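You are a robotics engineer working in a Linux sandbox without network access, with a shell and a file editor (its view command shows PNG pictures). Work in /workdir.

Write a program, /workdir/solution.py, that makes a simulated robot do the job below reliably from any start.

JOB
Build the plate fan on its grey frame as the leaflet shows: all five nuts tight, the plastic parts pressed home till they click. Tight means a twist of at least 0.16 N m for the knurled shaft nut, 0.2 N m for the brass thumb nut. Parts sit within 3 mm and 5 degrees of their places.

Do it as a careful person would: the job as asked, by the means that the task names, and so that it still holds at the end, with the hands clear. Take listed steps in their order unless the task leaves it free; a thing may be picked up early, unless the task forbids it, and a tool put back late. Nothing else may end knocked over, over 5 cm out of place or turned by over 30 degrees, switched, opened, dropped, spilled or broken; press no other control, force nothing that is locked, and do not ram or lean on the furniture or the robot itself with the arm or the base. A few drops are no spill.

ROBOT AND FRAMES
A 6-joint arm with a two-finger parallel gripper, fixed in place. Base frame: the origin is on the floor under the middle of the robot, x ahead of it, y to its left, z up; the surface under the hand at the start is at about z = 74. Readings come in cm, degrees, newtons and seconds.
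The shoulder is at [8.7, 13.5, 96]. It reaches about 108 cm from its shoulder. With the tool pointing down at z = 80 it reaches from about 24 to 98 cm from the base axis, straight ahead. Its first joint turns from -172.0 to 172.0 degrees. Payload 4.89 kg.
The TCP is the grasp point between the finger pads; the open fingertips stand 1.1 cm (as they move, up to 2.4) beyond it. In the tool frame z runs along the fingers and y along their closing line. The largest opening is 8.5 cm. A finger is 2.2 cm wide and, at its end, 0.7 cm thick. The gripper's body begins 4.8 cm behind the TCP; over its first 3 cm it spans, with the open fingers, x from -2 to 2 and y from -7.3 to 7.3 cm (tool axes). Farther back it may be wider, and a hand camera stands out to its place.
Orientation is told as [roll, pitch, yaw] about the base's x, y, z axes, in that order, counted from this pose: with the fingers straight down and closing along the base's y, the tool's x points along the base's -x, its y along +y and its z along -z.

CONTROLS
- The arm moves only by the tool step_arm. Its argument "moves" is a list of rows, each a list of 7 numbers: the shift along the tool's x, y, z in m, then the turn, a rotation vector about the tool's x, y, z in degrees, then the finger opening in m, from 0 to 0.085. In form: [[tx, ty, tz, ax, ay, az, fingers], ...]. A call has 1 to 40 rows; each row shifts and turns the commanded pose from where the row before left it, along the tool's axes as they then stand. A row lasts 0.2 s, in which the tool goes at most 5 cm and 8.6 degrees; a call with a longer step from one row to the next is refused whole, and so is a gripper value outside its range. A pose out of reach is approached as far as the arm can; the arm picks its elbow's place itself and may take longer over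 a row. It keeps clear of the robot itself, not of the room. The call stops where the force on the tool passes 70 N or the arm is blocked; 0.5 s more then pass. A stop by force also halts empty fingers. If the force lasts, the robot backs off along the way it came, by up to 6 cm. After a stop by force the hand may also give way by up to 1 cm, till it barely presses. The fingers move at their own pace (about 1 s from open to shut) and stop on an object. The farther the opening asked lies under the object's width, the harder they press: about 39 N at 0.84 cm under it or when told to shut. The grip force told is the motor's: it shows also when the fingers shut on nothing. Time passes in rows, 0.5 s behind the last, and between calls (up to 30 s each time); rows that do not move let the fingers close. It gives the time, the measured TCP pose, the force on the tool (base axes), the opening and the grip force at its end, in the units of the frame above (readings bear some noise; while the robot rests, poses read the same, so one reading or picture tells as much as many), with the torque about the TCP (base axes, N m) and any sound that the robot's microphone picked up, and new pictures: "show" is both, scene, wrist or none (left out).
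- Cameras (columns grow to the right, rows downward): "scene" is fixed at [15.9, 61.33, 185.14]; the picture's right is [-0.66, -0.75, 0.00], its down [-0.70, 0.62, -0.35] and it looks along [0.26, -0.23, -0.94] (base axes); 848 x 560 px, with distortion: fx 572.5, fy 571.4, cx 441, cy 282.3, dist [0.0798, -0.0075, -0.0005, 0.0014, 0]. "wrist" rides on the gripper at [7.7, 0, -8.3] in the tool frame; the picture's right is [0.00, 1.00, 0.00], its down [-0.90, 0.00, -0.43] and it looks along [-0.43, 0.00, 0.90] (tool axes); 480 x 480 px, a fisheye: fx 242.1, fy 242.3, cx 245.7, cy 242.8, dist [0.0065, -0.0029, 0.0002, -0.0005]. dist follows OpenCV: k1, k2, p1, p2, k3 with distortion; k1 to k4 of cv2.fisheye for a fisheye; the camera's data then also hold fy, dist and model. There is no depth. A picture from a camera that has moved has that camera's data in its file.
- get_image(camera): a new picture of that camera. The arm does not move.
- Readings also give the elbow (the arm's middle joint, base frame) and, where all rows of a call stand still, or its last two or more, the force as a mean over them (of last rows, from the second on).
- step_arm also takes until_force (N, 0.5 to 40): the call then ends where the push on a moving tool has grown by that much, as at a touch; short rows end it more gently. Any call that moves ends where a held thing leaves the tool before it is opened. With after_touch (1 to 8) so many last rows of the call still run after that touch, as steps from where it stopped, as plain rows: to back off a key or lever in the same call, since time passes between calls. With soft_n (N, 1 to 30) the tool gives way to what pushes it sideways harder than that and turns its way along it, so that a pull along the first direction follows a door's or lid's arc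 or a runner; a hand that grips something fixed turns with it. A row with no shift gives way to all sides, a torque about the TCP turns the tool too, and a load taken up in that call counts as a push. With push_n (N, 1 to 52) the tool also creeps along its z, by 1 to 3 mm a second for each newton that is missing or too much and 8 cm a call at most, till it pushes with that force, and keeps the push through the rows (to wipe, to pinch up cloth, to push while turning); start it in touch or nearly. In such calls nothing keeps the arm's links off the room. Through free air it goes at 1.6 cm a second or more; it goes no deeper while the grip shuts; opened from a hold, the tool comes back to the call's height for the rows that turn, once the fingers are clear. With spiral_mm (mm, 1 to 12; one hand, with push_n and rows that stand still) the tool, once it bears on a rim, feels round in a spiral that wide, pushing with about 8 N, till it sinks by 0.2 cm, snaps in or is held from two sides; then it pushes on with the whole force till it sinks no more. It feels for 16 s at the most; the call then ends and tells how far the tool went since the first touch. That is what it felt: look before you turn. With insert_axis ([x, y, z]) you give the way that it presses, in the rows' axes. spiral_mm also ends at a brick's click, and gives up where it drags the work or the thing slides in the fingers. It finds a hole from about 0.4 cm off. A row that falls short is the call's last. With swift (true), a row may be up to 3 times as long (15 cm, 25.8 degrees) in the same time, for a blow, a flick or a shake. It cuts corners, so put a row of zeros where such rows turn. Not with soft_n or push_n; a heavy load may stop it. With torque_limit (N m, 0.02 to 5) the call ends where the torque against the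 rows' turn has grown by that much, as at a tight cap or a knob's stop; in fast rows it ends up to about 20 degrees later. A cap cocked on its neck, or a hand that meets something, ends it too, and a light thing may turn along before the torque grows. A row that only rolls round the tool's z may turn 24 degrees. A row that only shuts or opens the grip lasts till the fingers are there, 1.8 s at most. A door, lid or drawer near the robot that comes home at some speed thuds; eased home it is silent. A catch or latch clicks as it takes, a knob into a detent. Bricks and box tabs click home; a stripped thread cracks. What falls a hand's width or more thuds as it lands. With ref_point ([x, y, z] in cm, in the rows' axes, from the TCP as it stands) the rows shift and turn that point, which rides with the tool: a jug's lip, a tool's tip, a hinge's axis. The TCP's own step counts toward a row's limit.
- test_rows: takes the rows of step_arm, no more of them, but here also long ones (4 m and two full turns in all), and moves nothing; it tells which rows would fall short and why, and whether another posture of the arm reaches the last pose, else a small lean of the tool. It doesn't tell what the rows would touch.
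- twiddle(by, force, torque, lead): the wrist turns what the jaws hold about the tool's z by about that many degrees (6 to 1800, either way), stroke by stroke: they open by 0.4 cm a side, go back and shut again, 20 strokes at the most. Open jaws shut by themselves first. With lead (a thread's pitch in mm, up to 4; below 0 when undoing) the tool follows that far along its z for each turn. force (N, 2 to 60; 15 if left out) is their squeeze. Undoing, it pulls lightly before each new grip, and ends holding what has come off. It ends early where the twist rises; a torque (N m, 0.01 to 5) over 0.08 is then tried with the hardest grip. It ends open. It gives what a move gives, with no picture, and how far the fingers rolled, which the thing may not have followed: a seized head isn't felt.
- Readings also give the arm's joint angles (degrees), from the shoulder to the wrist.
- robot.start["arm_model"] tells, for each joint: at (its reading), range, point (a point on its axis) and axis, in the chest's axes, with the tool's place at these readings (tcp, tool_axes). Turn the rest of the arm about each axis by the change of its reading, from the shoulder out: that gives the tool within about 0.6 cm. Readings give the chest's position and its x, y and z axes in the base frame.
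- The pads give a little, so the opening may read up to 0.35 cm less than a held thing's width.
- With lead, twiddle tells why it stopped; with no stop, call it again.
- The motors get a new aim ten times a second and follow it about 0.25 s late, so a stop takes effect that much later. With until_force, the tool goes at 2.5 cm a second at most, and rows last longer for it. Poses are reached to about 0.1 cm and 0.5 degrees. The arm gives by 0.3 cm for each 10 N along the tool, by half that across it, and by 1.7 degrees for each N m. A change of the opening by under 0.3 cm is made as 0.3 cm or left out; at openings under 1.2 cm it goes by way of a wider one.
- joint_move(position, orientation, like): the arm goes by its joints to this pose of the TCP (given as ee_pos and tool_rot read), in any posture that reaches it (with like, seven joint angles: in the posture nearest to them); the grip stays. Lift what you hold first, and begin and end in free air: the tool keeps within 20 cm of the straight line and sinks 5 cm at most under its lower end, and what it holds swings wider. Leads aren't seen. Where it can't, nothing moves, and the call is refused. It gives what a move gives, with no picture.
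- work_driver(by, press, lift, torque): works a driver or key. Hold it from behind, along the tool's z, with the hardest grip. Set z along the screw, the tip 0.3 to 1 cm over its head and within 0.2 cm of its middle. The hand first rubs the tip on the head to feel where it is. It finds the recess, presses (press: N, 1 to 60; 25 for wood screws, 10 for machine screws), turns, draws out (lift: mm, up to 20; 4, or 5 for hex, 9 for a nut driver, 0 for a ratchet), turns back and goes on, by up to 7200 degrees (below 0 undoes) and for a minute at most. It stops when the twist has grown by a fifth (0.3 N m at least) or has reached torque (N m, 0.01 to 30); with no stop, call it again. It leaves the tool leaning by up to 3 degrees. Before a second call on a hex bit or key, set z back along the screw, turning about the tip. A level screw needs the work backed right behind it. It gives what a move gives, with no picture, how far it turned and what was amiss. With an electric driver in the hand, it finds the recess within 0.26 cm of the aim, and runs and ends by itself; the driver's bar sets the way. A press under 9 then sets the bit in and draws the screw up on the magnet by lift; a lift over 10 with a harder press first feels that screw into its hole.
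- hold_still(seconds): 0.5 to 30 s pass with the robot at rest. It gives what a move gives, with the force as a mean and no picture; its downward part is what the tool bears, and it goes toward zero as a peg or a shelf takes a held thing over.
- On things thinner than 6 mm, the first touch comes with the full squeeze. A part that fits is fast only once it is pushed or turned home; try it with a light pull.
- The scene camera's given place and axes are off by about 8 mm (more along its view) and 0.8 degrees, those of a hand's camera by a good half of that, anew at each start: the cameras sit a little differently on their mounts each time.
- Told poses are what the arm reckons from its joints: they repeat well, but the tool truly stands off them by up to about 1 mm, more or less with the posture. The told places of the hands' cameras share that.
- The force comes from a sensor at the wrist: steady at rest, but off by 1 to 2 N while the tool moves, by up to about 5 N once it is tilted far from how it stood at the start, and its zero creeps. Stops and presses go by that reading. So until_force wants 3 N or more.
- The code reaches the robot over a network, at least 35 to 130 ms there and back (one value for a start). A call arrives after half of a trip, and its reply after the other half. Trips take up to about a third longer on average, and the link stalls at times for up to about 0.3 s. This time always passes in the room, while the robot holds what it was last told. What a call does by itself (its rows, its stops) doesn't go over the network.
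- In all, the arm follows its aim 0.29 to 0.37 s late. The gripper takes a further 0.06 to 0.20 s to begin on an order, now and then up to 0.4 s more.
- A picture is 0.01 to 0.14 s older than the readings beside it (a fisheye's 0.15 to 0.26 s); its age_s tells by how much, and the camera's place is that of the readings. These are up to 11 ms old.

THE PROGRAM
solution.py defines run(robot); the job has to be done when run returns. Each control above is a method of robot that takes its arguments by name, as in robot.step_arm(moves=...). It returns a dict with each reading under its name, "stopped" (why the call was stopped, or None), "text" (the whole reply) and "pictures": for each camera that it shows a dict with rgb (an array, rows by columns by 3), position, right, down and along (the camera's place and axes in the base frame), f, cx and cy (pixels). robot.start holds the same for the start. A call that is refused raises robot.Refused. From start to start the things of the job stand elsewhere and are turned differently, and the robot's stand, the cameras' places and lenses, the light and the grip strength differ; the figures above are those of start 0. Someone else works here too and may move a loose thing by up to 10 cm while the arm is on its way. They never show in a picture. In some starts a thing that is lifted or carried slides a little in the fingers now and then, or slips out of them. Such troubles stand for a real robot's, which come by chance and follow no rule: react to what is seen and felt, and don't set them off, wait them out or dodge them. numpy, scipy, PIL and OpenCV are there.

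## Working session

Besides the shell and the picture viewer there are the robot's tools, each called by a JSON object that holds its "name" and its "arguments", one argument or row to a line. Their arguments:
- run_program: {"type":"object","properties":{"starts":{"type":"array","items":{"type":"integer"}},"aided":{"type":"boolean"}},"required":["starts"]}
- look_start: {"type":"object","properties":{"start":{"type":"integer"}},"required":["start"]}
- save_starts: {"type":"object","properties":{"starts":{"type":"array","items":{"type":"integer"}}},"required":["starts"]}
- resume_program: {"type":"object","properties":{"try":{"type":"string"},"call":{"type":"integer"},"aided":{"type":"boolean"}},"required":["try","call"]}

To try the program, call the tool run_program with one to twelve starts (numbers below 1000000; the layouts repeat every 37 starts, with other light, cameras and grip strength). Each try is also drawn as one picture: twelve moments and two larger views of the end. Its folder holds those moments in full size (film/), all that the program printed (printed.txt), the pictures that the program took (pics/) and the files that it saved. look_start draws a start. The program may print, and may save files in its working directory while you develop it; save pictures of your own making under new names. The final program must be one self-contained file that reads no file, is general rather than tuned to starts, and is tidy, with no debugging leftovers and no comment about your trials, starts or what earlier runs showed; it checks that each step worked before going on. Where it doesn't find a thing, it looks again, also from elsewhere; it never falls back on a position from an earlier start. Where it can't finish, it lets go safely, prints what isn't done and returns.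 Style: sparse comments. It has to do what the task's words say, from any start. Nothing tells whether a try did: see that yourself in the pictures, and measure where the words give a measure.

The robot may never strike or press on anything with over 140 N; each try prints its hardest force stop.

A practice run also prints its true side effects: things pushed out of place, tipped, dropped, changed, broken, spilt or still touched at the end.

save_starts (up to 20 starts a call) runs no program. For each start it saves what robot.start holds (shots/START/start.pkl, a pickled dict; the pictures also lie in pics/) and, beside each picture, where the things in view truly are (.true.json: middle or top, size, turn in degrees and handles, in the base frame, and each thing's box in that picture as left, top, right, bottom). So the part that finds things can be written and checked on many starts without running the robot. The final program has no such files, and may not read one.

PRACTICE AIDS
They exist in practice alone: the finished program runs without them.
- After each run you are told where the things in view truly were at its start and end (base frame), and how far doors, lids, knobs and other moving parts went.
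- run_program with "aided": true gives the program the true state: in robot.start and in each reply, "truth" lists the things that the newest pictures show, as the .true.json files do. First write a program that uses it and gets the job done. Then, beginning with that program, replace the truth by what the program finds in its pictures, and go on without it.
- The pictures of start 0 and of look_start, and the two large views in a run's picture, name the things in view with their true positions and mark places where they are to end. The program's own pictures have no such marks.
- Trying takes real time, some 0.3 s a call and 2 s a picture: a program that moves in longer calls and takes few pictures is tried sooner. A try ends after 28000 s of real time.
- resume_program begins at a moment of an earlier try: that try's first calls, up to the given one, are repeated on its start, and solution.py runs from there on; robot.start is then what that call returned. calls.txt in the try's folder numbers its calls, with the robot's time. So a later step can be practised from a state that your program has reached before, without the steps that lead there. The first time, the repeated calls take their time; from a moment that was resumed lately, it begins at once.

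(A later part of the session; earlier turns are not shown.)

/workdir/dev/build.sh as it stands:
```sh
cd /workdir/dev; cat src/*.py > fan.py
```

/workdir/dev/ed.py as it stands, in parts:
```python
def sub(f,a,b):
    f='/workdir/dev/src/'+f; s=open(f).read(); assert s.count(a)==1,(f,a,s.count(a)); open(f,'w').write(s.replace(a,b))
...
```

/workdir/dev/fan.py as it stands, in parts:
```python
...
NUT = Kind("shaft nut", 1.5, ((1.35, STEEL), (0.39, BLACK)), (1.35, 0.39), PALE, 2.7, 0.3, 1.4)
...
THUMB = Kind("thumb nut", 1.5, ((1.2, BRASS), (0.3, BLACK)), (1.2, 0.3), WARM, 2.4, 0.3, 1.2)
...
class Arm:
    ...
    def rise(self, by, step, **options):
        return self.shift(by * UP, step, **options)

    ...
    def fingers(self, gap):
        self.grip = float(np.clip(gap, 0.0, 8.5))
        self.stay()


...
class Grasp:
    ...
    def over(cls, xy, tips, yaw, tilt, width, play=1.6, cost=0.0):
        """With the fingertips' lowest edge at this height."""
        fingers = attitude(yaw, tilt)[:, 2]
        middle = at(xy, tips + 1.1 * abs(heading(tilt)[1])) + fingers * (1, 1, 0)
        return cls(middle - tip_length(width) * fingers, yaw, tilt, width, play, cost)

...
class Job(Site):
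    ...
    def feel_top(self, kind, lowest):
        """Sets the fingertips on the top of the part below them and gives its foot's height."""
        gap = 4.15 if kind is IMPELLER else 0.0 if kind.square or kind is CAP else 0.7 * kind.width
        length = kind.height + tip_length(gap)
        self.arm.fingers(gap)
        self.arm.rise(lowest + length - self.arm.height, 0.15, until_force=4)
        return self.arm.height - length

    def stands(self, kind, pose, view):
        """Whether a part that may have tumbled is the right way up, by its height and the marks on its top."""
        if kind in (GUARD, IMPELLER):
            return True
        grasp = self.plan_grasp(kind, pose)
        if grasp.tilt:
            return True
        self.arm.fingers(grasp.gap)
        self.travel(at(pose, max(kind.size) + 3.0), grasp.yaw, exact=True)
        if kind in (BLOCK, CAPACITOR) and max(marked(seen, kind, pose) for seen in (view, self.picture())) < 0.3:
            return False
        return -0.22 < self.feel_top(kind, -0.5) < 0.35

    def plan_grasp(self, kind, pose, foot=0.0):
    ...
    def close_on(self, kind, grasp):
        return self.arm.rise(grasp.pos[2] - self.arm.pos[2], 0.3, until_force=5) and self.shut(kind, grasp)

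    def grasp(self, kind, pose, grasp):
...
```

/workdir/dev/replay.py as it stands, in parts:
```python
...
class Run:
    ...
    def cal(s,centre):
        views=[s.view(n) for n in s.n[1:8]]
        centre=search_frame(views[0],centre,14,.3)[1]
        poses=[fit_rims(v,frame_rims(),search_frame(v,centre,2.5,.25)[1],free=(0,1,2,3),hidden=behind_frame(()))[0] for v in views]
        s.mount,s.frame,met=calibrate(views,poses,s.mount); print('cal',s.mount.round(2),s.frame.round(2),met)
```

View /tmp/m304.png

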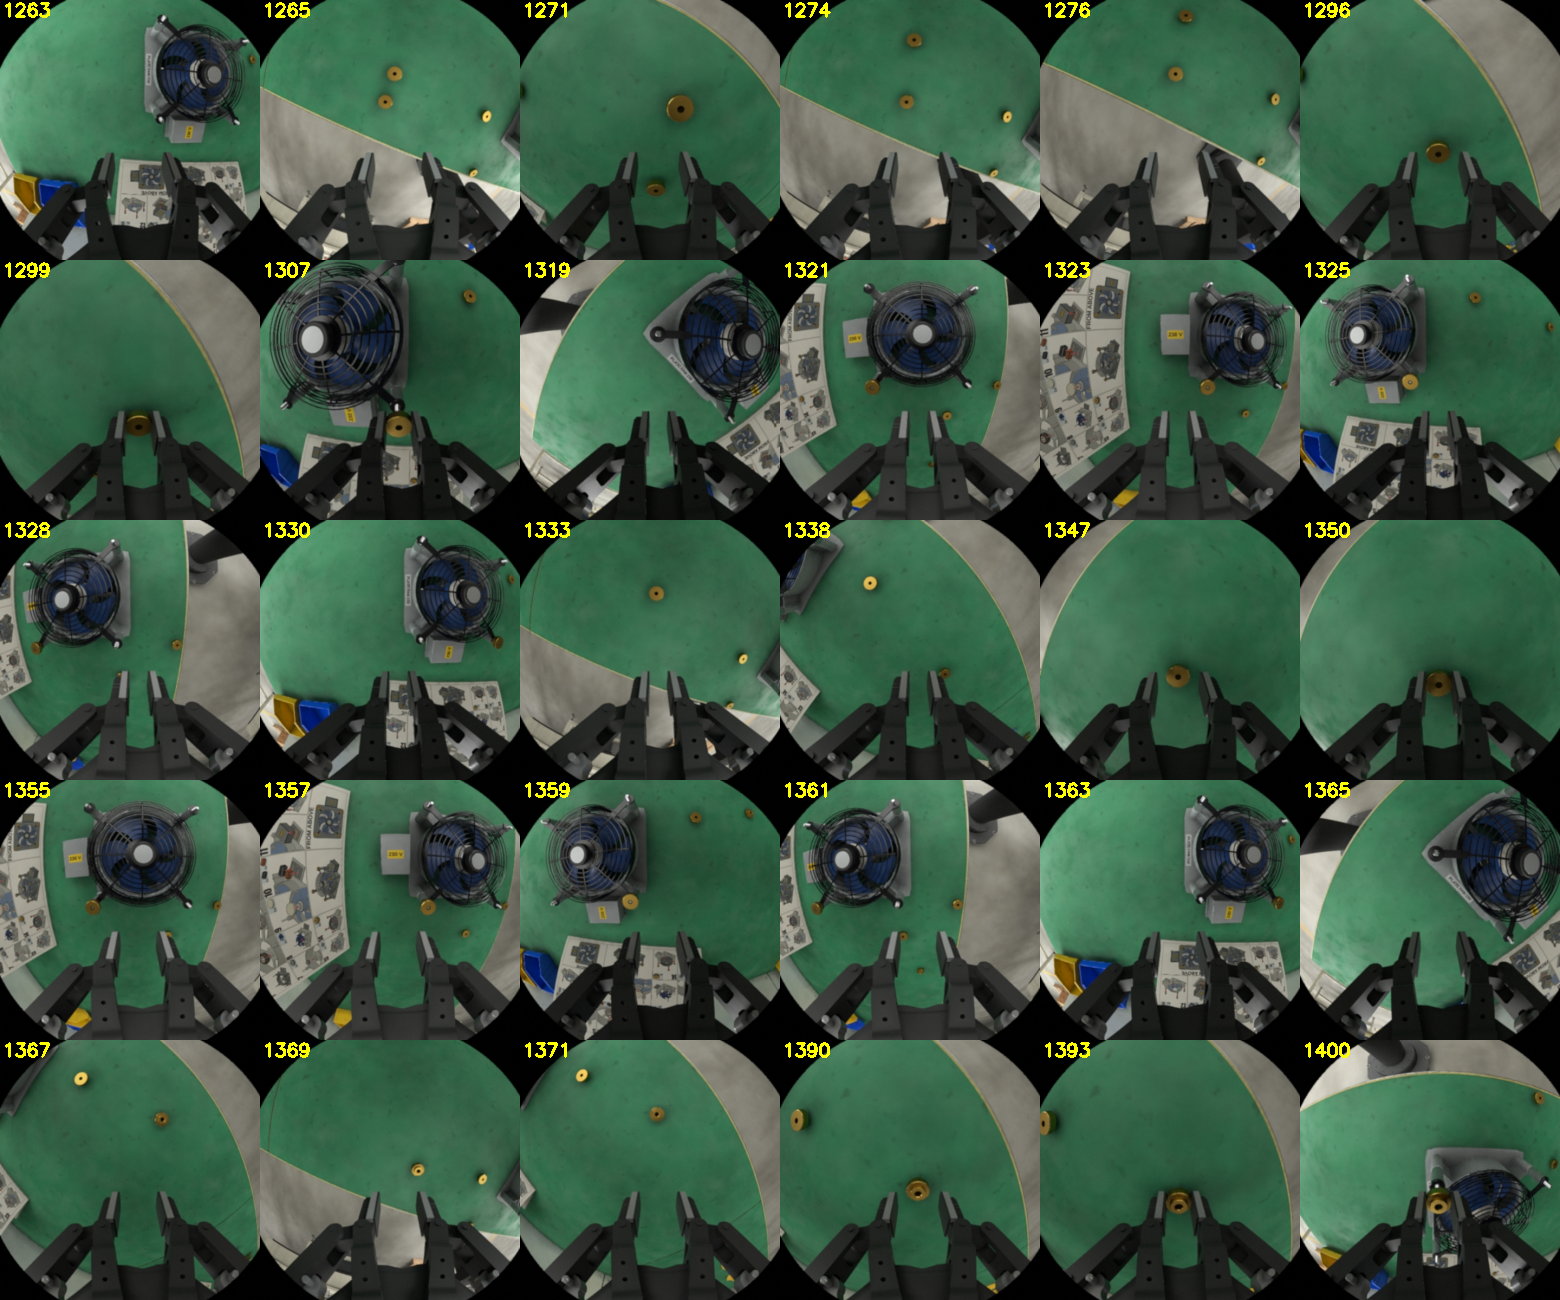

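```bash
cd /workdir/runs/040_start304; python3 - <<'E'
import cv2,numpy as np
def crop(n,x,y,r=40):
    im=cv2.imread(f'pics/{n:03d}_wrist.png'); x=int(x*480/260); y=int(y*480/260)
    c=cv2.resize(im[max(y-r,0):y+r,max(x-r,0):x+r],(400,400),interpolation=cv2.INTER_CUBIC); cv2.putText(c,str(n),(2,20),0,.7,(0,255,255),2); return c
cv2.imwrite('/tmp/c.png',np.vstack([np.hstack([crop(1390,138,150),crop(1393,139,162),crop(1369,158,130,25),crop(1390,22,80)]),np.hstack([crop(1347,138,157),crop(1296,138,153),crop(1333,136,73,25),crop(1371,137,74,25)])]))
E
cd /workdir/dev; sed -n 100,160p fan.py; sed -n '/^def wide_end/,/^def outlined/p' fan.py; sed -n '/^def strays/,/^def [a-z_]*(/p' fan.py; sed -n '/^def marked/,/^def [a-z_]*(/p' fan.py; sed -n '/def note/,/def survey/p' fan.py
```

```text
    def period(self):
        """The turn after which it fits again; 0 for a round part."""
        return 180 if self.square else 90 if self is GUARD else 0


STATOR = Kind("stator", 2.38, ((2.5, (190, 180, 170)), (2.3, (130, 72, 38)), (1.52, WHITE), (1.0, SHADE)),
              (1.52, 1.0), (0.0, 0.5, 0.5), 5.1, 1.0, 2.6)
BEARING = Kind("bearing", 0.98, ((1.6, STEEL), (1.35, (58, 55, 57)), (0.88, STEEL), (0.6, SHADE)),
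               (1.58, 0.62), PALE, 3.2, 0.2, 1.6)
SPACER = Kind("spacer", 1.13, ((0.93, BRASS), (0.62, SHADE)), (0.92, 0.62), WARM, 1.85, 0.25, 1.0)
ROTOR = Kind("rotor", 5.68, ((2.55, STEEL), (1.17, BLACK)), (2.1, 1.17), PALE, 4.15, 3.5, 3.1)
NUT = Kind("shaft nut", 1.5, ((1.35, STEEL), (0.39, BLACK)), (1.35, 0.39), PALE, 2.7, 0.3, 1.4)
IMPELLER = Kind("impeller", 3.2, ((6.2, (62, 88, 122)), (2.58, BLUE), (2.12, (20, 36, 40))),
                (2.58, 2.12), COOL, 5.15, 2.5, 7.5)
CAP = Kind("nose cap", 1.3, ((2.6, WHITE),), (2.61,), PALE, 5.2, 0.3, 2.6, dome=0.7)
CAPACITOR = Kind("capacitor", 2.52, (((1.8, 1.0), (52, 49, 50)),), ((1.8, 1.0),), DARK, 2.0, 1.0, 2.1)
BLOCK = Kind("terminal block", 2.19, (((1.5, 0.9), (200, 112, 50)), ((1.2, 0.25), (170, 140, 120))),
             ((1.5, 0.89),), WARM, 1.8, 0.9, 1.8)
COVER = Kind("cover", 3.85, (((2.7, 3.9), STEEL), ((1.5, 0.7), (190, 160, 40))), ((2.7, 3.9),), PALE, 5.4, 1.9, 4.8)
SLEEVE = Kind("sleeve", 3.56, ((0.8, STEEL), (0.32, BLACK)), (0.79, 0.32), PALE, 1.6, 1.5, 0.8)
GUARD = Kind("guard", 5.0, ((5.5, (34, 58, 42)), (2.1, (22, 22, 22)), (1.3, STEEL)), (1.3,), (0.4, 0.3, 0.3), 3.6, 4.05, 12.2)
THUMB = Kind("thumb nut", 1.5, ((1.2, BRASS), (0.3, BLACK)), (1.2, 0.3), WARM, 2.4, 0.3, 1.2)
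SPINDLE = Kind("shaft", 7.8, (), (0.6,), PALE, 1.2, 4.2, 0.6)

# The frame's own axes: the origin under the shaft, x toward the terminal box.
SHAFT, BOX = (0.0, 0.0), (13.0, 0.0)
STUDS = ((8.0, 8.0), (-8.0, -8.0), (8.0, -8.0), (-8.0, 8.0))


@dataclass(frozen=True)
class Step:
    kind: Kind
    place: tuple
    clear: float          # heights of the part's foot: just over what it goes onto,
    snug: float           # where the close fit begins,
    rest: float           # where it comes to rest,
    home: float           # and when it is pressed or screwed home
    pressed: bool = False
    pitch: float = 0.0    # mm
    twist: float = 0.0    # N m


LEAFLET = (
    Step(STATOR, SHAFT, 7.8, 3.2, 0.6, 0.6),
    Step(BEARING, SHAFT, 7.8, 6.4, 3.2, 3.2),
    Step(SPACER, SHAFT, 7.8, 6.4, 4.2, 4.2),
    Step(BEARING, SHAFT, 7.8, 6.4, 5.4, 5.4),
    Step(ROTOR, SHAFT, 7.8, 4.2, 0.95, 0.95),
    Step(NUT, SHAFT, 7.8, 7.8, 7.2, 6.45, pitch=1.25, twist=0.21),
    Step(IMPELLER, SHAFT, 8.0, 6.7, 3.65, 3.45, pressed=True),
    Step(CAP, SHAFT, 8.0, 8.0, 6.87, 6.7, pressed=True),
    Step(BLOCK, (13.0, -1.8), 1.5, 1.5, 1.0, 0.85, pressed=True),
    Step(CAPACITOR, (13.0, 1.8), 3.2, 1.5, 1.0, 0.85, pressed=True),
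    Step(COVER, BOX, 3.6, 3.6, 0.55, 0.42, pressed=True),
    *(Step(SLEEVE, stud, 11.0, 11.0, 5.6, 5.6) for stud in STUDS),
    Step(GUARD, SHAFT, 7.8, 7.8, 6.0, 6.0),
    *(Step(THUMB, stud, 11.0, 11.0, 10.2, 9.55, pitch=1.0, twist=0.26) for stud in STUDS))


def rim(half, height, side, tint, centre=(0.0, 0.0), hole=False):
    """Edge points of a round or square face: x, y, z, outward normal, height of the side below, tint."""
def wide_end(blob):
    """Which way a stepped round part on its side has its wide end, along its mirror axis; None if it shows no such end."""
    blob = blob - blob.mean(0)
    spans = (blob @ heading(np.arange(0, 360, 3))).max(0)
    axis = 3 * np.argmin([np.abs(np.roll(spans, -i) - np.roll(spans[::-1], i + 1)).sum() for i in range(60)])
    along, across = (blob @ spin(axis)[:2, :2]).T
    taper = np.mean(along * across ** 2) / (along.std() * across.var())
    return axis + 180 * (taper < 0) if abs(taper) > 0.09 else None


def outlined(kind, blob):
def strays(view, kind, centre, half, covered):
    """Things on the mat, outside the covered pixels, that by size and colour could be a part of this kind, however it lies."""
    points = lattice(centre, half + kind.bulk, 0.08) + np.mean(kind.size) / 2 * UP
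    pixels = view.project(points).astype(np.float32)
    rgb, seen = view.sample(pixels)
    rgb = cv2.blur(rgb, (3, 3))
    mat = (foreign(rgb) <= 0.4) & seen
    things = np.uint8(~mat & hull(mat, 2) & (cv2.remap(covered, pixels, None, cv2.INTER_NEAREST) == 0) | ~seen)
    count, labels = cv2.connectedComponents(cv2.morphologyEx(things, cv2.MORPH_OPEN, np.ones((3, 3), np.uint8)))
    cut_off = set(np.r_[labels[0], labels[-1], labels[:, 0], labels[:, -1], labels[~seen]])
    least, middle, most = sorted(kind.size)
    finds = []
    for blob in (labels == i for i in range(1, count) if i not in cut_off):
        red, green, blue = rgb[blob].mean(0)
        coloured = (red > 1.7 * blue) == (kind.tint is WARM) and (red + green > 80 or kind is CAPACITOR)
        if coloured and blob.sum() * 0.08 ** 2 > 0.4 * least * middle:
            find = outlined(kind, as_lying(kind, points[blob], view.pos))
            short, long = sorted(find.kind.size[:2])
            if 0.75 * least < short < 1.35 * middle + 0.3 and 0.75 * middle < long < 1.35 * most + 0.3 and find.kind.width < 8:
                finds.append(find)
    return finds


def marked(view, kind, pose):
def marked(view, kind, pose):
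    """How strongly anything pale, such as a screw or a tag, stands out on a square part's top."""
    x, y, rgb, _ = view.plan(pose, kind.bulk, kind.top, 0.05)
    inside = (np.abs(local(np.dstack([x, y, x]), pose)[..., :2]) < np.subtract(kind.rims[0], 0.35)).all(2)
    blue = cv2.blur(rgb[..., 2], (4, 4))[inside]
    return (blue.max() - np.median(blue)) / (np.median(blue) + 30)


def arrivals(before, after):
    def note(self, view, centre, half, step):
        kinds = {step.kind for step in LEAFLET[len(self.fitted):]}
        ground = Ground(view, centre, 55)
        finds = [find for find in identify(view, kinds, centre, half, step)
                 if beyond_frame(local(at(find.pose, 0), self.frame)) > 0 and self.clearance(find.pose) > 1.5
                 and (find.likeness > 0.72 or ground.behind(ground.bench, at(find.pose, find.kind.top)))]
        self.loose += finds
        for kind in kinds & self.upset:
            others = [find for find in self.known() if find.kind is not kind and not find.kind.upright]
            covered = self.silhouettes(view, centre, half + 12, others)
            tumbled = [find for find in strays(view, kind, centre, half, covered) if self.clearance(find.pose) > 1.5]
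            self.loose += tumbled
            finds += tumbled
        return finds

    def survey(self, spacing, height):
```

View /tmp/c.png

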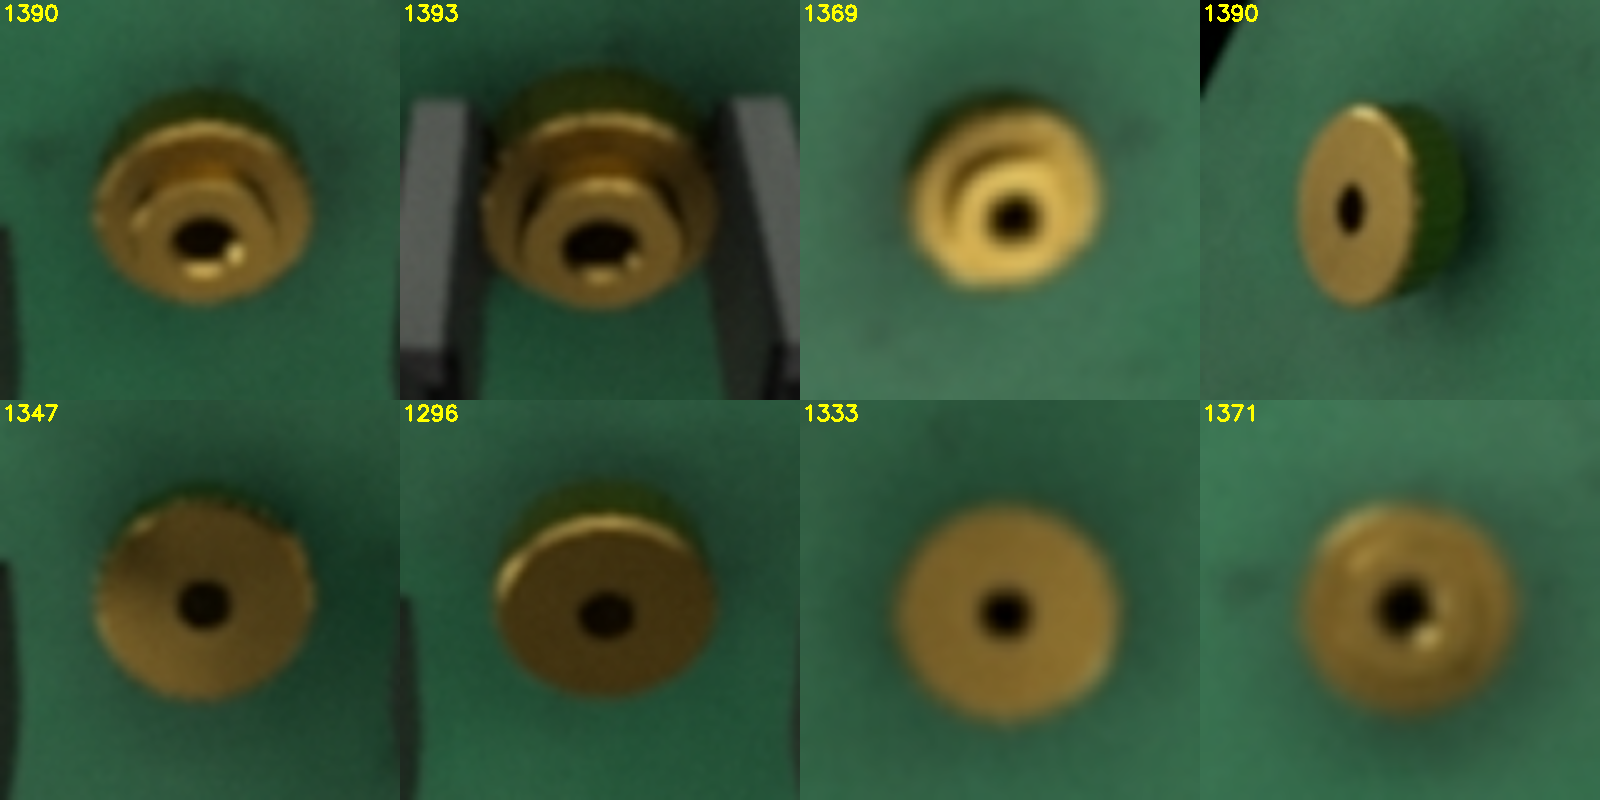

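```bash
cd /workdir/dev; sed -n 1284,1300p /workdir/runs/040_start304/calls.txt | tr '\n' ';'; cat ed.py; python3 - <<'E'
from replay import *
r=Run('040_start304'); r.cal(np.array([58.4,32.3]))
E
python3 - <<'E'
from ed import *
sub(J,'''        return -0.22 < self.feel_top(kind, -0.5) < 0.35
''','''        if not -0.22 < self.feel_top(kind, -0.5) < 0.35:
            return False
        return kind not in (NUT, THUMB) or self.wide_on_top(kind, pose, grasp.yaw)

    def wide_on_top(self, kind, pose, yaw):
        """Pinches a nut's top edge; upside down it has its narrow collar there."""
        pinch = Grasp.over(pose, kind.top - 0.3, yaw, 0.0, kind.width)
        self.arm.rise(0.8, 0.5)
        self.arm.fingers(pinch.gap)
        wide = self.close_on(kind, pinch)
        self.arm.fingers(pinch.gap)
        return wide
''')
E
sh build.sh; diff fan.py fan_v10.py; sed -n '/def fingers/,/def stay/p' fan.py
```

```text
1284 2720.3 s get_image;1285 2722.4 s step_arm;1286 2722.4 s get_image;1287 2726.5 s step_arm;1288 2726.6 s get_image;1289 2730.8 s step_arm;1290 2730.8 s get_image;1291 2734.9 s step_arm;1292 2734.9 s get_image;1293 2739.7 s step_arm;1294 2739.7 s get_image;1295 2744.3 s step_arm;1296 2744.3 s get_image;1297 2750.8 s step_arm;1298 2750.8 s get_image;1299 2757.3 s step_arm;1300 2757.3 s get_image;def sub(f,a,b):
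    f='/workdir/dev/src/'+f; s=open(f).read(); assert s.count(a)==1,(f,a,s.count(a)); open(f,'w').write(s.replace(a,b))
def between(f,a,b,new):
    f='/workdir/dev/src/'+f; s=open(f).read(); assert s.count(a)==1,(f,a,s.count(a)); i=s.index(a); j=s.index(b,i) if b else len(s); open(f,'w').write(s[:i]+new+s[j:])
A,M,B,C,D,J='a_head.py','a_models.py','b_arm.py','c_view.py','d_site.py','e_job.py'
cal [ -0.44  -3.66 -10.33   0.27  -0.27   0.36] [58.21 32.34 -1.59] 0.8974418604651163
1301,1312c1301
<         if not -0.22 < self.feel_top(kind, -0.5) < 0.35:
<             return False
<         return kind not in (NUT, THUMB) or self.wide_on_top(kind, pose, grasp.yaw)
< 
<     def wide_on_top(self, kind, pose, yaw):
<         """Pinches a nut's top edge; upside down it has its narrow collar there."""
<         pinch = Grasp.over(pose, kind.top - 0.3, yaw, 0.0, kind.width)
<         self.arm.rise(0.8, 0.5)
<         self.arm.fingers(pinch.gap)
<         wide = self.close_on(kind, pinch)
<         self.arm.fingers(pinch.gap)
<         return wide
---
>         return -0.22 < self.feel_top(kind, -0.5) < 0.35
    def fingers(self, gap):
        self.grip = float(np.clip(gap, 0.0, 8.5))
        self.stay()


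class View:
    """One picture. A hand camera's place is the TCP plus a lever, its axes the told ones turned by a twist."""

    def __init__(self, picture, arm=None, mount=None):
        self.picture = picture
        self.told = np.array([picture["right"], picture["down"], picture["along"]], float)
        self.axes, self.pos = self.told, np.array(picture["position"], float)
        rgb = picture["rgb"].astype(np.float32)
        self.usable = np.ones(rgb.shape[:2], np.uint8)
        if arm is not None:
            self.tcp, self.tool = arm.pos, arm.rot
            self.remount(mount)
            self.mask_hand(arm.gap)
        soft = cv2.blur(rgb, (5, 5))
        green = (soft[..., 1] > 1.3 * soft[..., 0]) & (soft[..., 1] > 1.12 * soft[..., 2]) & (soft[..., 1] > 45)
        mat = np.median(soft[green], axis=0) if green.mean() > 0.02 else MAT
        self.rgb = rgb * np.float32(np.divide(MAT, mat))

    def remount(self, mount):
        self.pos = self.tcp + mount[:3] @ self.told
        self.axes = Rotation.from_rotvec(mount[3:6], degrees=True).as_matrix().T @ self.told

    def mask_hand(self, gap):
        rows, cols = np.indices(self.usable.shape)
        self.usable[np.hypot(cols - self.picture["cx"], rows - self.picture["cy"]) > 1.05 * self.picture["f"]] = 0
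        for box in hand_points(gap)[:-2]:
            self.usable[self.region(self.tcp + box @ self.tool.T)] = 0
        self.usable = cv2.erode(self.usable, np.ones((5, 5), np.uint8))

    def region(self, points, margin=0):
        """The pixels that a convex thing with these points covers."""
        mask = np.zeros_like(self.usable)
        cv2.fillConvexPoly(mask, cv2.convexHull(self.project(points).round().astype(np.int32)), 1)
        return cv2.dilate(mask, np.ones((2 * margin + 1,) * 2, np.uint8)) > 0

    def outlines(self):
        soft = cv2.GaussianBlur(np.sqrt(np.maximum(self.rgb, 0) + 4), (0, 0), 0.9)
        return np.tanh(np.sqrt((cv2.Sobel(soft, -1, 1, 0) ** 2 + cv2.Sobel(soft, -1, 0, 1) ** 2).sum(2)) / 6)

    def project(self, points):
        p, k = self.picture, self.picture["dist"]
        x, y, z = np.moveaxis((np.asarray(points) - self.pos) @ self.axes.T, -1, 0)
        if p["model"] == "fisheye":
            r = np.hypot(x, y) + 1e-9
            t = np.arctan2(r, z)
            scale = t * np.polyval([*k[3::-1], 1.0], np.minimum(t * t, 3.0)) / r
            u, v = x * scale, y * scale
        else:
            a, b = np.clip([x, y] / np.maximum(z, 1e-3), -1.5, 1.5)
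            r2 = a * a + b * b
            scale = np.polyval([k[4], k[1], k[0], 1.0], r2)
            u = a * scale + 2 * k[2] * a * b + k[3] * (r2 + 2 * a * a)
            v = b * scale + 2 * k[3] * a * b + k[2] * (r2 + 2 * b * b)
        return np.stack([p["f"] * u + p["cx"], p["fy"] * v + p["cy"]], -1)

    def sample(self, pixels):
        """Colours at a 2-D array of pixels, and which of them show the room."""
        pixels = pixels.astype(np.float32)
        return (cv2.remap(self.rgb, pixels, None, cv2.INTER_CUBIC, borderMode=cv2.BORDER_REPLICATE),
                cv2.remap(self.usable, pixels, None, cv2.INTER_NEAREST) > 0)

    def plan(self, centre, half, height, step):
        """The picture as a map of a level plane: rows along x, columns along y."""
        points = lattice(centre, half, step) + height * UP
        return (points[..., 0], points[..., 1], *self.sample(self.project(points)))


def disc(radius):
    return cv2.getStructuringElement(cv2.MORPH_ELLIPSE, (2 * radius + 1,) * 2)


def hull(mask, margin=0):
    """The convex hull of a mask, less a margin."""
    filled = np.zeros(mask.shape, np.uint8)
    if mask.any():
        cv2.fillConvexPoly(filled, cv2.convexHull(cv2.findNonZero(np.uint8(mask))), 1)
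    return cv2.erode(filled, disc(margin)) > 0


def shades(rgb):
    """Colour as its difference from the bench mat: two hues and, weighted lightly, the brightness."""
    def features(c):
        c = np.maximum(np.asarray(c, np.float32), 0)
        total = c.sum(-1) + 45
        return np.stack([(c[..., 0] - c[..., 1]) / total, (c[..., 2] - c[..., 1]) / total, 0.2 * np.log(total)], -1)
    return features(rgb) - features(MAT)


def foreign(rgb):
    """0 on the mat, even in shadow, up to 1 on anything that is not green."""
    rgb = np.maximum(rgb, 0)
    green = (rgb[..., 1] - np.maximum(rgb[..., 0], 0.8 * rgb[..., 2] + 0.2 * rgb[..., 0])) / (rgb[..., 1] + 12)
    return np.clip((0.24 - green) / 0.16, 0, 1)


def find_edges(view, points, normals, rims, reach):
    """For each model point the nearby pixel with the strongest step of its tint, and the way across the edge."""
    pixels = view.project(points)
    along = view.project(points + 0.01 * np.cross(normals, UP)) - pixels
    along /= np.linalg.norm(along, axis=1, keepdims=True)
    across = along[:, ::-1] * (1, -1)
    across *= np.sign(((view.project(points + 0.01 * normals) - pixels) * across).sum(1))[:, None]
    steps = np.arange(-reach - 1, reach + 1.01, 0.25)
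    grid = (pixels[:, None, None] + steps[:, None, None] * across[:, None, None]
            + np.array([[-1], [0], [1]]) * along[:, None, None])
    rgb, seen = view.sample(grid.reshape(len(points), -1, 2))
    level = (rgb * rims[:, None, 7:]).sum(2).reshape(len(points), -1, 3).mean(2)
    drop = level[:, :-6] - level[:, 6:]
    best = drop.argmax(1)
    inner = np.clip(best, 1, drop.shape[1] - 2)
    before, peak, after = (drop[np.arange(len(points)), inner + i] for i in (-1, 0, 1))
    shift = steps[inner + 3] + 0.125 * (before - after) / np.minimum(before - 2 * peak + after, -1e-6)
    # A low side that faces the camera would blur into the edge above it.
    side = ((view.project(points - rims[:, 6:7] * UP) - pixels) * across).sum(1)
    expected = seen.all(1) & ((side < 0.5) | (side > 3.5))
    return pixels + shift[:, None] * across, across, expected, expected & (best == inner) & (peak > 5)


def edge_errors(view, points, edges):
    pixels, across, _, found = edges
    return ((view.project(points[found]) - pixels[found]) * across[found]).sum(1)


def fit_rims(view, rims, pose, reaches=(5, 3, 2, 1.5), free=(0, 1, 2), hidden=None):
    """Refines pose (x, y, yaw, rise) on the picture's edges; also gives the share and number of edge points met."""
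    pose, free = np.array([*pose, 0.0][:4], float), list(free)
    shown = rims if hidden is None else rims[~hidden(view, placed(rims[:, :3], pose), pose)]

    def points(change):
        moved = pose.copy()
        moved[free] += change
        return placed(shown[:, :3], moved) + moved[3] * UP

    for reach in reaches:
        edges = find_edges(view, points(0), shown[:, 3:6] @ spin(pose[2]).T, shown, reach)
        if edges[3].sum() < 10:
            return pose, 0.0, 0
        fit = least_squares(lambda c: np.r_[edge_errors(view, points(c), edges), 0.1 * c], np.zeros(len(free)),
                            loss="cauchy", f_scale=0.25 * reach)
        pose[free] += fit.x
    met = int((np.abs(edge_errors(view, points(0), edges)) < 0.7).sum())
    return pose, met / edges[2].sum(), met


def match(view, kind, centre, half, step):
    """Places (likeness, x, y, yaw) where the picture shows the kind's top face with mat round it, the best first."""
    outer = kind.face[0][0]
    margin = 2.6 if kind is IMPELLER else 1.5
    size = int(((np.hypot(*outer) if kind.square else outer) + margin) / step) + 1
    x, y, rgb, seen = view.plan(centre, half + size * step, kind.top, step)
    image = shades(rgb) * seen[..., None]
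    energy, mat = (image ** 2).sum(2), (1 - foreign(rgb)) * seen
    u, v = np.indices((2 * size + 1,) * 2) * step - size * step
    blur = max(0.5, np.linalg.norm(view.pos - at(centre, kind.top)) / view.picture["f"] / step)
    best, turn = np.zeros(x.shape, np.float32), np.zeros(x.shape)
    for yaw in np.arange(0, 180, 80 * step) if kind.square else (0.0,):
        c, s = heading(yaw)

        def beyond(extent):
            if kind.square:
                return np.maximum(np.abs(c * u + s * v) - extent[0], np.abs(c * v - s * u) - extent[1])
            return np.hypot(u, v) - extent

        face = np.zeros((*u.shape, 3), np.float32) + np.float32(MAT)
        for extent, colour in kind.face:
            face += np.clip(0.5 - beyond(extent) / step, 0, 1)[..., None] * (colour - face)
        window = np.float32(beyond(outer) < (0.0 if kind in (GUARD, IMPELLER) else 0.8))
        model = shades(cv2.GaussianBlur(face, (0, 0), blur)) * window[..., None]
        common = sum(cv2.filter2D(image[..., i], -1, model[..., i]) for i in range(3))
        likeness = 2 * common / (cv2.filter2D(energy, -1, window) + (model ** 2).sum())
        if kind is not GUARD:
            around = np.float32(np.abs(beyond(outer) - margin + 0.5) < 0.5)
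            likeness *= np.minimum(cv2.filter2D(mat, -1, around / around.sum()) / 0.62, 1)
        turn[likeness > best] = yaw
        best = np.maximum(best, likeness)
    peaks = (best > 0.6) & (best == cv2.dilate(best, np.ones((size, size), np.uint8))) & seen
    peaks &= np.hypot(x - centre[0], y - centre[1]) <= half
    return sorted(zip(best[peaks].tolist(), x[peaks], y[peaks], turn[peaks]), reverse=True)


def search_frame(view, centre, half, step, openings=0.7):
    """The frame's likeliest pose near centre: solid where its plate and ring are, mat in its openings and round it."""
    size = int(18 / step)
    u, v = np.indices((2 * size + 1,) * 2) * step - size * step
    layers = []
    for height in (0.4, 5.5):
        x, y, rgb, seen = view.plan(centre, half + size * step, height, step)
        layers.append(np.float32((2 * foreign(rgb) - 1) * seen))
    ring = np.float32(np.abs(np.hypot(u, v) - 8.05) < 0.35)
    ring_score = cv2.filter2D(layers[1], -1, ring / ring.sum())
    best = (-1.0, None)
    for yaw in range(0, 360, 4):
        c, s = heading(yaw)
        a, b = c * u + s * v, c * v - s * u
        solid = frame_relief(a, b) > 0
        near = cv2.dilate(np.uint8(solid), np.ones((int(4 / step),) * 2, np.uint8)) > 0
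        middle = np.hypot(u, v) < 7.0
        model = sum(sign * mask / mask.sum() for sign, mask in (
            (1, solid & ~middle), (-1, near & ~solid & ~middle), (openings, solid & middle), (-openings, ~solid & middle)))
        score = (cv2.filter2D(layers[0], -1, np.float32(model)) + 0.6 * ring_score) / (2.6 + 2 * openings)
        score[np.hypot(x - centre[0], y - centre[1]) > half] = -1
        i = np.unravel_index(score.argmax(), score.shape)
        best = max(best, (float(score[i]), (x[i], y[i], yaw)), key=lambda item: item[0])
    return best


def behind_frame(fitted):
    """A test for points that the frame or its fitted parts hide from a view; the guard is seen through."""
    solid = [step for step in fitted if step.kind is not GUARD]

    def hidden(view, points, pose):
        rays = view.pos - points
        rises = np.r_[np.arange(0.45, 6, 0.2), np.arange(6, 11, 0.4)]
        samples = points[:, None] + rises[:, None] * (rays / rays[:, 2:])[:, None]
        x, y, z = np.moveaxis(local(samples, pose), -1, 0)
        return (frame_relief(x, y, solid) > z).any(1)
    return hidden


def calibrate(views, poses, mount):
    """The hand camera's mount and the frame's pose, from views of the bare frame with its pose in each."""
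    rims, hidden = frame_rims(), behind_frame(())
    shown = [rims[~hidden(view, placed(rims[:, :3], pose), pose)] for view, pose in zip(views, poses)]
    state = np.r_[mount, poses[0][:3]]

    def errors(state):
        for view in views:
            view.remount(state)
        return np.concatenate([edge_errors(view, placed(r[:, :3], state[6:]), e) for view, r, e in zip(views, shown, edges)]
                              + [state[:6] - mount])

    for scale, reach in ((3.0, 2.0), (0.5, 3.0), (0.4, 2.0), (0.35, 1.5)):
        edges = [find_edges(view, placed(r[:, :3], pose) + pose[3] * UP, r[:, 3:6] @ spin(pose[2]).T, r, reach)
                 for view, r, pose in zip(views, shown, poses)]
        state = least_squares(errors, state, loss="cauchy", f_scale=scale).x
        met = (np.abs(errors(state)) < 0.7).sum() / sum(e[2].sum() for e in edges)
        poses = [(*state[6:], 0.0)] * len(views)
    return state[:6], state[6:], met


def guard_turn(view, centre):
    """The guard's yaw, from the four arms that stand out of its rim."""
    yaws = np.arange(0.0, 90.0, 0.5)
    angles = (yaws[:, None] + (45, 135, 225, 315)).ravel()
    spots = np.multiply.outer(np.linspace(9.0, 10.7, 6), np.c_[heading(angles).T, 0 * angles]) + at(centre, 3.55)
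    rgb, seen = view.sample(view.project(spots))
    dark = ((foreign(rgb) - 0.3) * seen).reshape(6, -1, 4).sum((0, 2))
    return yaws[np.convolve(np.r_[dark[-4:], dark, dark[:4]], np.ones(9), "valid").argmax()]


def fit_part(view, kind, pose, reaches=(3, 2, 1.5)):
    pose, share, _ = fit_rims(view, part_rims(kind), pose, reaches, (0, 1, 2) if kind.period else (0, 1))
    return pose[:3], share


@dataclass(eq=False)
class Find:
    kind: Kind
    pose: tuple
    likeness: float
    rival: float = 0.0    # by how much another kind fits that place better

    @property
    def rank(self):
        return self.likeness - 2 * self.rival

    @property
    def sure(self):
        return self.likeness > 0.72 and not self.rival


def identify(view, kinds, centre, half, step):
    finds = [Find(kind, (x, y, guard_turn(view, (x, y)) if kind is GUARD else yaw), likeness)
< truncated lines 300-965 >
... self.is_bare(spot, kind.bulk + 1)):
                return down
        raise Failed(f"no room was found to set the {kind.name} down")

    def hover(self, kind, grasp):
        self.lift()
        self.arm.fingers(grasp.gap)
        return self.travel(grasp.pos + (kind.height - kind.tips + 0.8) * UP, grasp.yaw, grasp.tilt, exact=True)

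    def shut(self, kind, grasp):
        """True if the fingers meet the part; one that has tumbled may be caught at any of its widths."""
        least, most = grasp.width - 0.35, grasp.width + 0.35
        if kind.upright:
            least, most = max(0.8, 0.6 * min(kind.upright.size)), grasp.gap - 0.2
        self.arm.fingers(least - 1.15)
        if least < self.arm.gap < most:
            return True
        self.arm.fingers(grasp.gap)
        return False

    def close_on(self, kind, grasp):
        return self.arm.rise(grasp.pos[2] - self.arm.pos[2], 0.3, until_force=5) and self.shut(kind, grasp)

    def grasp(self, kind, pose, grasp):
        if not self.hover(kind, grasp):
            return False
        if not kind.upright:
            seen, share = fit_part(self.picture(), kind, pose, (5, 3, 2, 1.5))
            if share < 0.25 or apart(seen, pose) > (0.5 if grasp.tilt else 0.25):
                return False
        if not self.close_on(kind, grasp):
            return False
        self.hold = Hold(kind, pose, grasp, self.arm, self.picture())
        self.loose = [find for find in self.loose if apart(find.pose, pose) > 2]
        self.lift()
        return True

    def holding(self):
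        return abs(self.arm.gap - self.hold.gap) < 0.5

    def let_go(self):
        self.arm.fingers(max(self.hold.gap, self.hold.grasp.width) + 1.0)
        self.hold = None

    def put_down(self, grasp=None):
        """Sets the held part on the bench, by default back where it was; False if it has slipped out."""
        hold, grasp = self.hold, grasp or self.hold.grasp
        if self.holding() and grasp.tilt > 50:    # the wrist stays high on the way
            self.travel(at(grasp.pos, self.cruise), grasp.yaw, 25.0)
        if self.holding() and self.travel(grasp.pos + 4.5 * UP, grasp.yaw, grasp.tilt):
            self.arm.rise(-7.0, 0.18, until_force=4)
        kind, held = hold.kind.upright or hold.kind, self.holding()
        self.upset.add(kind)
        self.loose += [Find(kind, (*xy[:2], 0.0), 1.0) for xy in [self.arm.pos] + [hold.source] * (not held)]
        self.let_go()
        self.lift()
        return held

    def set_aside(self, kind):
        shape, pose = self.locate(kind)
        grasp = self.plan_grasp(shape, pose)
        down = self.plan_set_down(shape, pose, grasp, False)
        if self.grasp(shape, pose, grasp):
            self.put_down(down)

    def pick(self, kind):
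        """A tumbled part is first rolled upright, and a far one set down where the upright hand gets at it."""
        for _ in range(24):
            shape, pose = self.locate(kind)
            roll = self.plan_roll(shape, pose) if shape.upright else None
            grasp = roll or self.plan_grasp(shape, pose)
            if self.wrist_room(grasp, self.frame) < WRIST_ROOM:
                self.move_frame(lambda frame: self.wrist_room(grasp, frame) > WRIST_ROOM + 1.5)
                self.measure_frame(SHAFT)
                continue
            down = self.plan_set_down(shape, pose, grasp, grasp is roll) if grasp.tilt or shape.upright else None
            if not self.grasp(shape, pose, grasp):
                self.upset.add(kind)
                self.missed.append(grasp)
                if beyond_frame(local(at(pose, 0), self.frame)) < 0:
                    return False
            elif down is None:
                return True
            elif not self.put_down(down):
                return False
        raise Failed(f"the {kind.name} could not be picked up")

    def slide_frame(self, shift):
        """Slides the frame over the mat, held by its shaft or the topmost part on that."""
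        stack = [(done.kind, done.home) for done in self.fitted if done.place == SHAFT and done.kind is not STATOR]
        kind, foot = stack[-1] if stack else (SPINDLE, 0.0)
        grasp = self.plan_grasp(kind, self.frame, foot)
        if self.hover(kind, grasp) and self.close_on(kind, grasp):
            start = self.arm.pos
            self.arm.shift(shift, 0.3, until_force=30)
            self.frame = self.frame + (self.arm.pos - start) * (1, 1, 0)
            self.arm.fingers(grasp.gap)

    def fallen(self, kind, before):
        """A part that lies in, on or against the frame: its shape, its pose and the grasps for it."""
        after = self.frame_views()
        self.frame = after[0][1]
        if kind in (IMPELLER, GUARD):
            hub = find_hub(kind, before, after)
            return hub and (kind, np.r_[hub[0][:2], 0.0], hub_grasps(kind, *hub))
        section = find_fallen(kind, before, after, self.fitted, [find for find in self.known() if not find.kind.upright])
        if section is None:
            return None
        x, y, z = section.mean(0)
        floor = frame_relief(x, y, self.fitted)
        section = placed(section, self.frame)
        find = outlined(kind, section[:, :2])
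        return find.kind, np.array(find.pose), pinches(section, max(z - 1.3, floor * (floor < z - 0.5) + 0.12))

    def take_out(self, kind, pose, grasp):
        """The hand goes as deep as it can; if what it then holds is heavy or does not come freely, it lets go."""
        arm = self.arm
        down = self.plan_set_down(kind, pose, Grasp.over(pose, kind.tips, grasp.yaw, 0.0, grasp.width), False)
        arm.fingers(grasp.gap)
        self.travel(at(grasp.pos, SAFE + 8), grasp.yaw, grasp.tilt, exact=True)
        empty = arm.load
        if arm.rise(grasp.pos[2] + 1.5 - arm.pos[2], 0.35, until_force=6):
            arm.rise(grasp.pos[2] - arm.pos[2], 0.1, until_force=5)
        if arm.pos[2] > grasp.pos[2] + 2.5 or not self.shut(kind, grasp):
            return False
        self.hold, start = Hold(kind, pose, grasp, arm, self.picture()), arm.height
        arm.rise(0.7, 0.2)
        for height in (start + 2.5, start + SAFE):
            arm.rise(height - arm.height, 0.35, until_force=10)
            if arm.height < height - 1 or arm.load > empty + 7:
                arm.rise(start - arm.height, 0.3, until_force=25)
                self.let_go()
                return False
        return self.put_down(down)

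    def take_off_seat(self, step):
        pose = np.r_[placed([*step.place, 0.0], self.frame)[:2], self.frame[2]]
        grasp = self.easiest(grasps_of(step.kind, pose, step.rest, play=1.1), pose)
        return grasp is not None and self.take_out(step.kind, pose, grasp)

    def fish(self, step, before):
        """Takes a part that has slipped into or onto the frame out again, and sets it on the mat."""
        kind, over_frame = step.kind, beyond_frame(local(self.arm.pos, self.frame)) < 0
        for attempt in range(14):
            fallen = self.fallen(kind, before)
            # On its own seat a part hardly shows as new, so the fingers feel for it there.
            seated = apart(local(at(fallen[1], 0), self.frame), step.place) < 2.5 if fallen else over_frame
            if seated and attempt % 3 == 0 and kind not in (IMPELLER, GUARD):
                if self.take_off_seat(step) or fallen is None:
                    return
                continue
            if fallen is None:
                return
            shape, pose, grasps = fallen
            grasp = self.easiest(grasps, pose)
            if grasp is None:
                return
            # By the ring's wall the fingers have no room, so the frame is slid till the part lies between two spokes.
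            place = local(at(pose, 0), self.frame)
            aside = place - 3.55 * np.sign(place) * (1, 1, 0)
            if (kind in (BEARING, SPACER, NUT) and 3 < apart(place, SHAFT) < 8 and np.linalg.norm(aside) > 0.6
                    and (any(apart(miss.pos, pose) < 4 for miss in self.missed) or self.crowding([grasp], pose)[0] > 80)):
                self.slide_frame(spin(self.frame[2]) @ aside)
            elif self.take_out(shape, pose, grasp):
                return
            else:
                self.missed.append(grasp)

    def way_for_frame(self, suits):
        """The shortest slide of the frame over bare mat to a pose that suits."""
        home = bearing_of(self.arm.axis[:2] - self.frame[:2])
        grounds = [Ground(self.look(self.frame[:2] + 17 * heading(home + turn), 30), self.frame, 48) for turn in (-80, 0, 80)]
        points = lattice(self.frame, 42, 0.5).reshape(-1, 3)
        points = points[~np.any([ground.behind(ground.mat, points) for ground in grounds], axis=0)]
        points = points[beyond_frame(local(points, self.frame)) > 0.7]
        weights = np.where(self.on_bench(points), 1.0, 10.0)
        ways = []
        for turn in range(-80, 81, 8):
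            swept = np.zeros(len(points), bool)
            for length in range(1, 26):
                shift = length * np.r_[heading(home + turn), 0.0]
                swept |= beyond_frame(local(points - shift, self.frame)) < min(0.2 * length, 2.0)
                if suits(self.frame + shift):
                    ways.append((length + 3 * weights[swept].sum(), shift))
                    break
        if not ways:
            raise Failed("no better place was found for the frame")
        return min(ways, key=lambda way: way[0])[1]

    def move_frame(self, suits):
        shift = self.way_for_frame(suits)
        self.measure_frame(SHAFT)
        self.slide_frame(shift)

    def bring_near(self, step):
        """Moves the frame until the upright hand reaches the step's seat."""
        places = [(*place, 0.0) for place in (STUDS if step.place in STUDS else [step.place])]
        for _ in range(4):
            self.measure_frame(step.place)
            if self.in_reach(placed(places, self.frame), 1.0).all():
                return
            self.move_frame(lambda frame: self.in_reach(placed(places, frame), 2.5).all())
        raise Failed("the frame could not be brought into reach")

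    def seat_yaw(self, step):
        period = step.kind.period or 90
        out = self.arm.outward(placed([*step.place, 0.0], self.frame))
        return out + wrap(self.frame[2] - self.hold.turn - out, period)

    def seat(self, step, foot):
        """The TCP's place and yaw that hold the part over its seat, with its foot at this height."""
        yaw = self.seat_yaw(step)
        return placed([*step.place, foot], self.frame) - attitude(yaw) @ self.hold.foot, yaw

    def lower(self, step):
        """Down until the part rests; where it hangs on an edge, the hand pushes lightly, then feels for the hole."""
        arm = self.arm
        if step.snug < step.clear - 1:
            if arm.rise(step.snug + 0.9 + self.hang - arm.height, 0.3, until_force=4):
                arm.move(*self.seat(step, step.snug + 0.3), exact=True)
        stalls = 0
        while stalls < 3 and self.holding():
            before = arm.height
            arm.rise(step.rest - 0.3 + self.hang - arm.height, 0.15, until_force=4)
            if arm.height - self.hang < step.rest + 0.2:
                arm.stay(3, push_n=5)
                return arm.height - self.hang > step.home - 0.18 and self.holding()
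            if before - arm.height < 0.1:
                stalls += 1
                if stalls == 1:
                    arm.stay(4, push_n=8)
                elif stalls == 2:
                    arm.stay(4, push_n=8, spiral_mm=2.5)
        return False

    def insert(self, step):
        self.arm.clicked = False
        for _ in range(2):
            if self.holding() and self.travel(*self.seat(step, step.clear + 0.6), exact=True):
                view = self.picture()
                if not self.holding() or self.hold.slide(view) > 1 or not self.frame_stayed(view, step.place):
                    return False
                if self.lower(step):
                    return True
            if self.holding() and step.kind is not GUARD:
                self.measure_frame(step.place)
        return False

    def press(self, step):
        """With the fingertips on its top, ever harder till it clicks; they may slide off round a hub."""
        arm = self.arm
        above, yaw = arm.pos + (step.kind.height - step.kind.tips + 0.9) * UP, arm.yaw
        self.let_go()
        for _ in range(3):
            arm.move(above, yaw, exact=True)
            self.feel_top(step.kind, step.home - 0.4)
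            for force in range(8, 37, 4):
                if arm.clicked or arm.gap > arm.grip + 0.65:
                    break
                arm.stay(5, push_n=force)
            if arm.gap > arm.grip + 0.65:
                arm.fingers(step.kind.width + 1.0)
            if arm.clicked:
                return
        raise Failed(f"the {step.kind.name} did not click")

    def tighten(self, step):
        arm = self.arm
        self.hold = None
        for _ in range(7):
            reply = arm.take(self.robot.twiddle(by=1800, lead=step.pitch, torque=step.twist))
            arm.grip = arm.gap
            if "rose to the torque" in reply["text"]:
                arm.rise(step.kind.height + 1.0, 1.0)
                if self.feel_top(step.kind, step.home - 0.4) < step.home + 0.25:
                    return
                break
        raise Failed(f"the {step.kind.name} did not go tight on its seat")

    def fit(self, step):
        before, self.missed = None, []
        for _ in range(10):
            self.bring_near(step)
            before = before or self.frame_views()
            picked = self.pick(step.kind)
            if picked and self.insert(step):
                break
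            if not picked or not self.put_down():
                self.fish(step, before)
        else:
            raise Failed(f"the {step.kind.name} did not go onto its seat")
        if step.pressed:
            self.press(step)
        elif step.pitch:
            self.tighten(step)
        else:
            self.let_go()
        self.lift()
        self.fitted.append(step)

    def build(self):
        if self.frame is None:
            self.calibrate()
        for step in LEAFLET[len(self.fitted):]:
            self.fit(step)

    def withdraw(self):
        try:
            if self.hold is not None:
                self.put_down()
            self.arm.fingers(self.arm.gap + 1.0)
            self.lift()
            self.arm.rise(8.0, 2.0)
        except self.robot.Refused as trouble:
            print(f"The hand could not be drawn back: {trouble}")


def run(robot):
    job = Job(robot)
    try:
        job.build()
    except Exception as trouble:
        left = ", ".join(step.kind.name for step in LEAFLET[len(job.fitted):])
        print(f"Stopped: {trouble}. Not fitted: {left}.")
    else:
        print("The fan is built.")
    job.withdraw()
```

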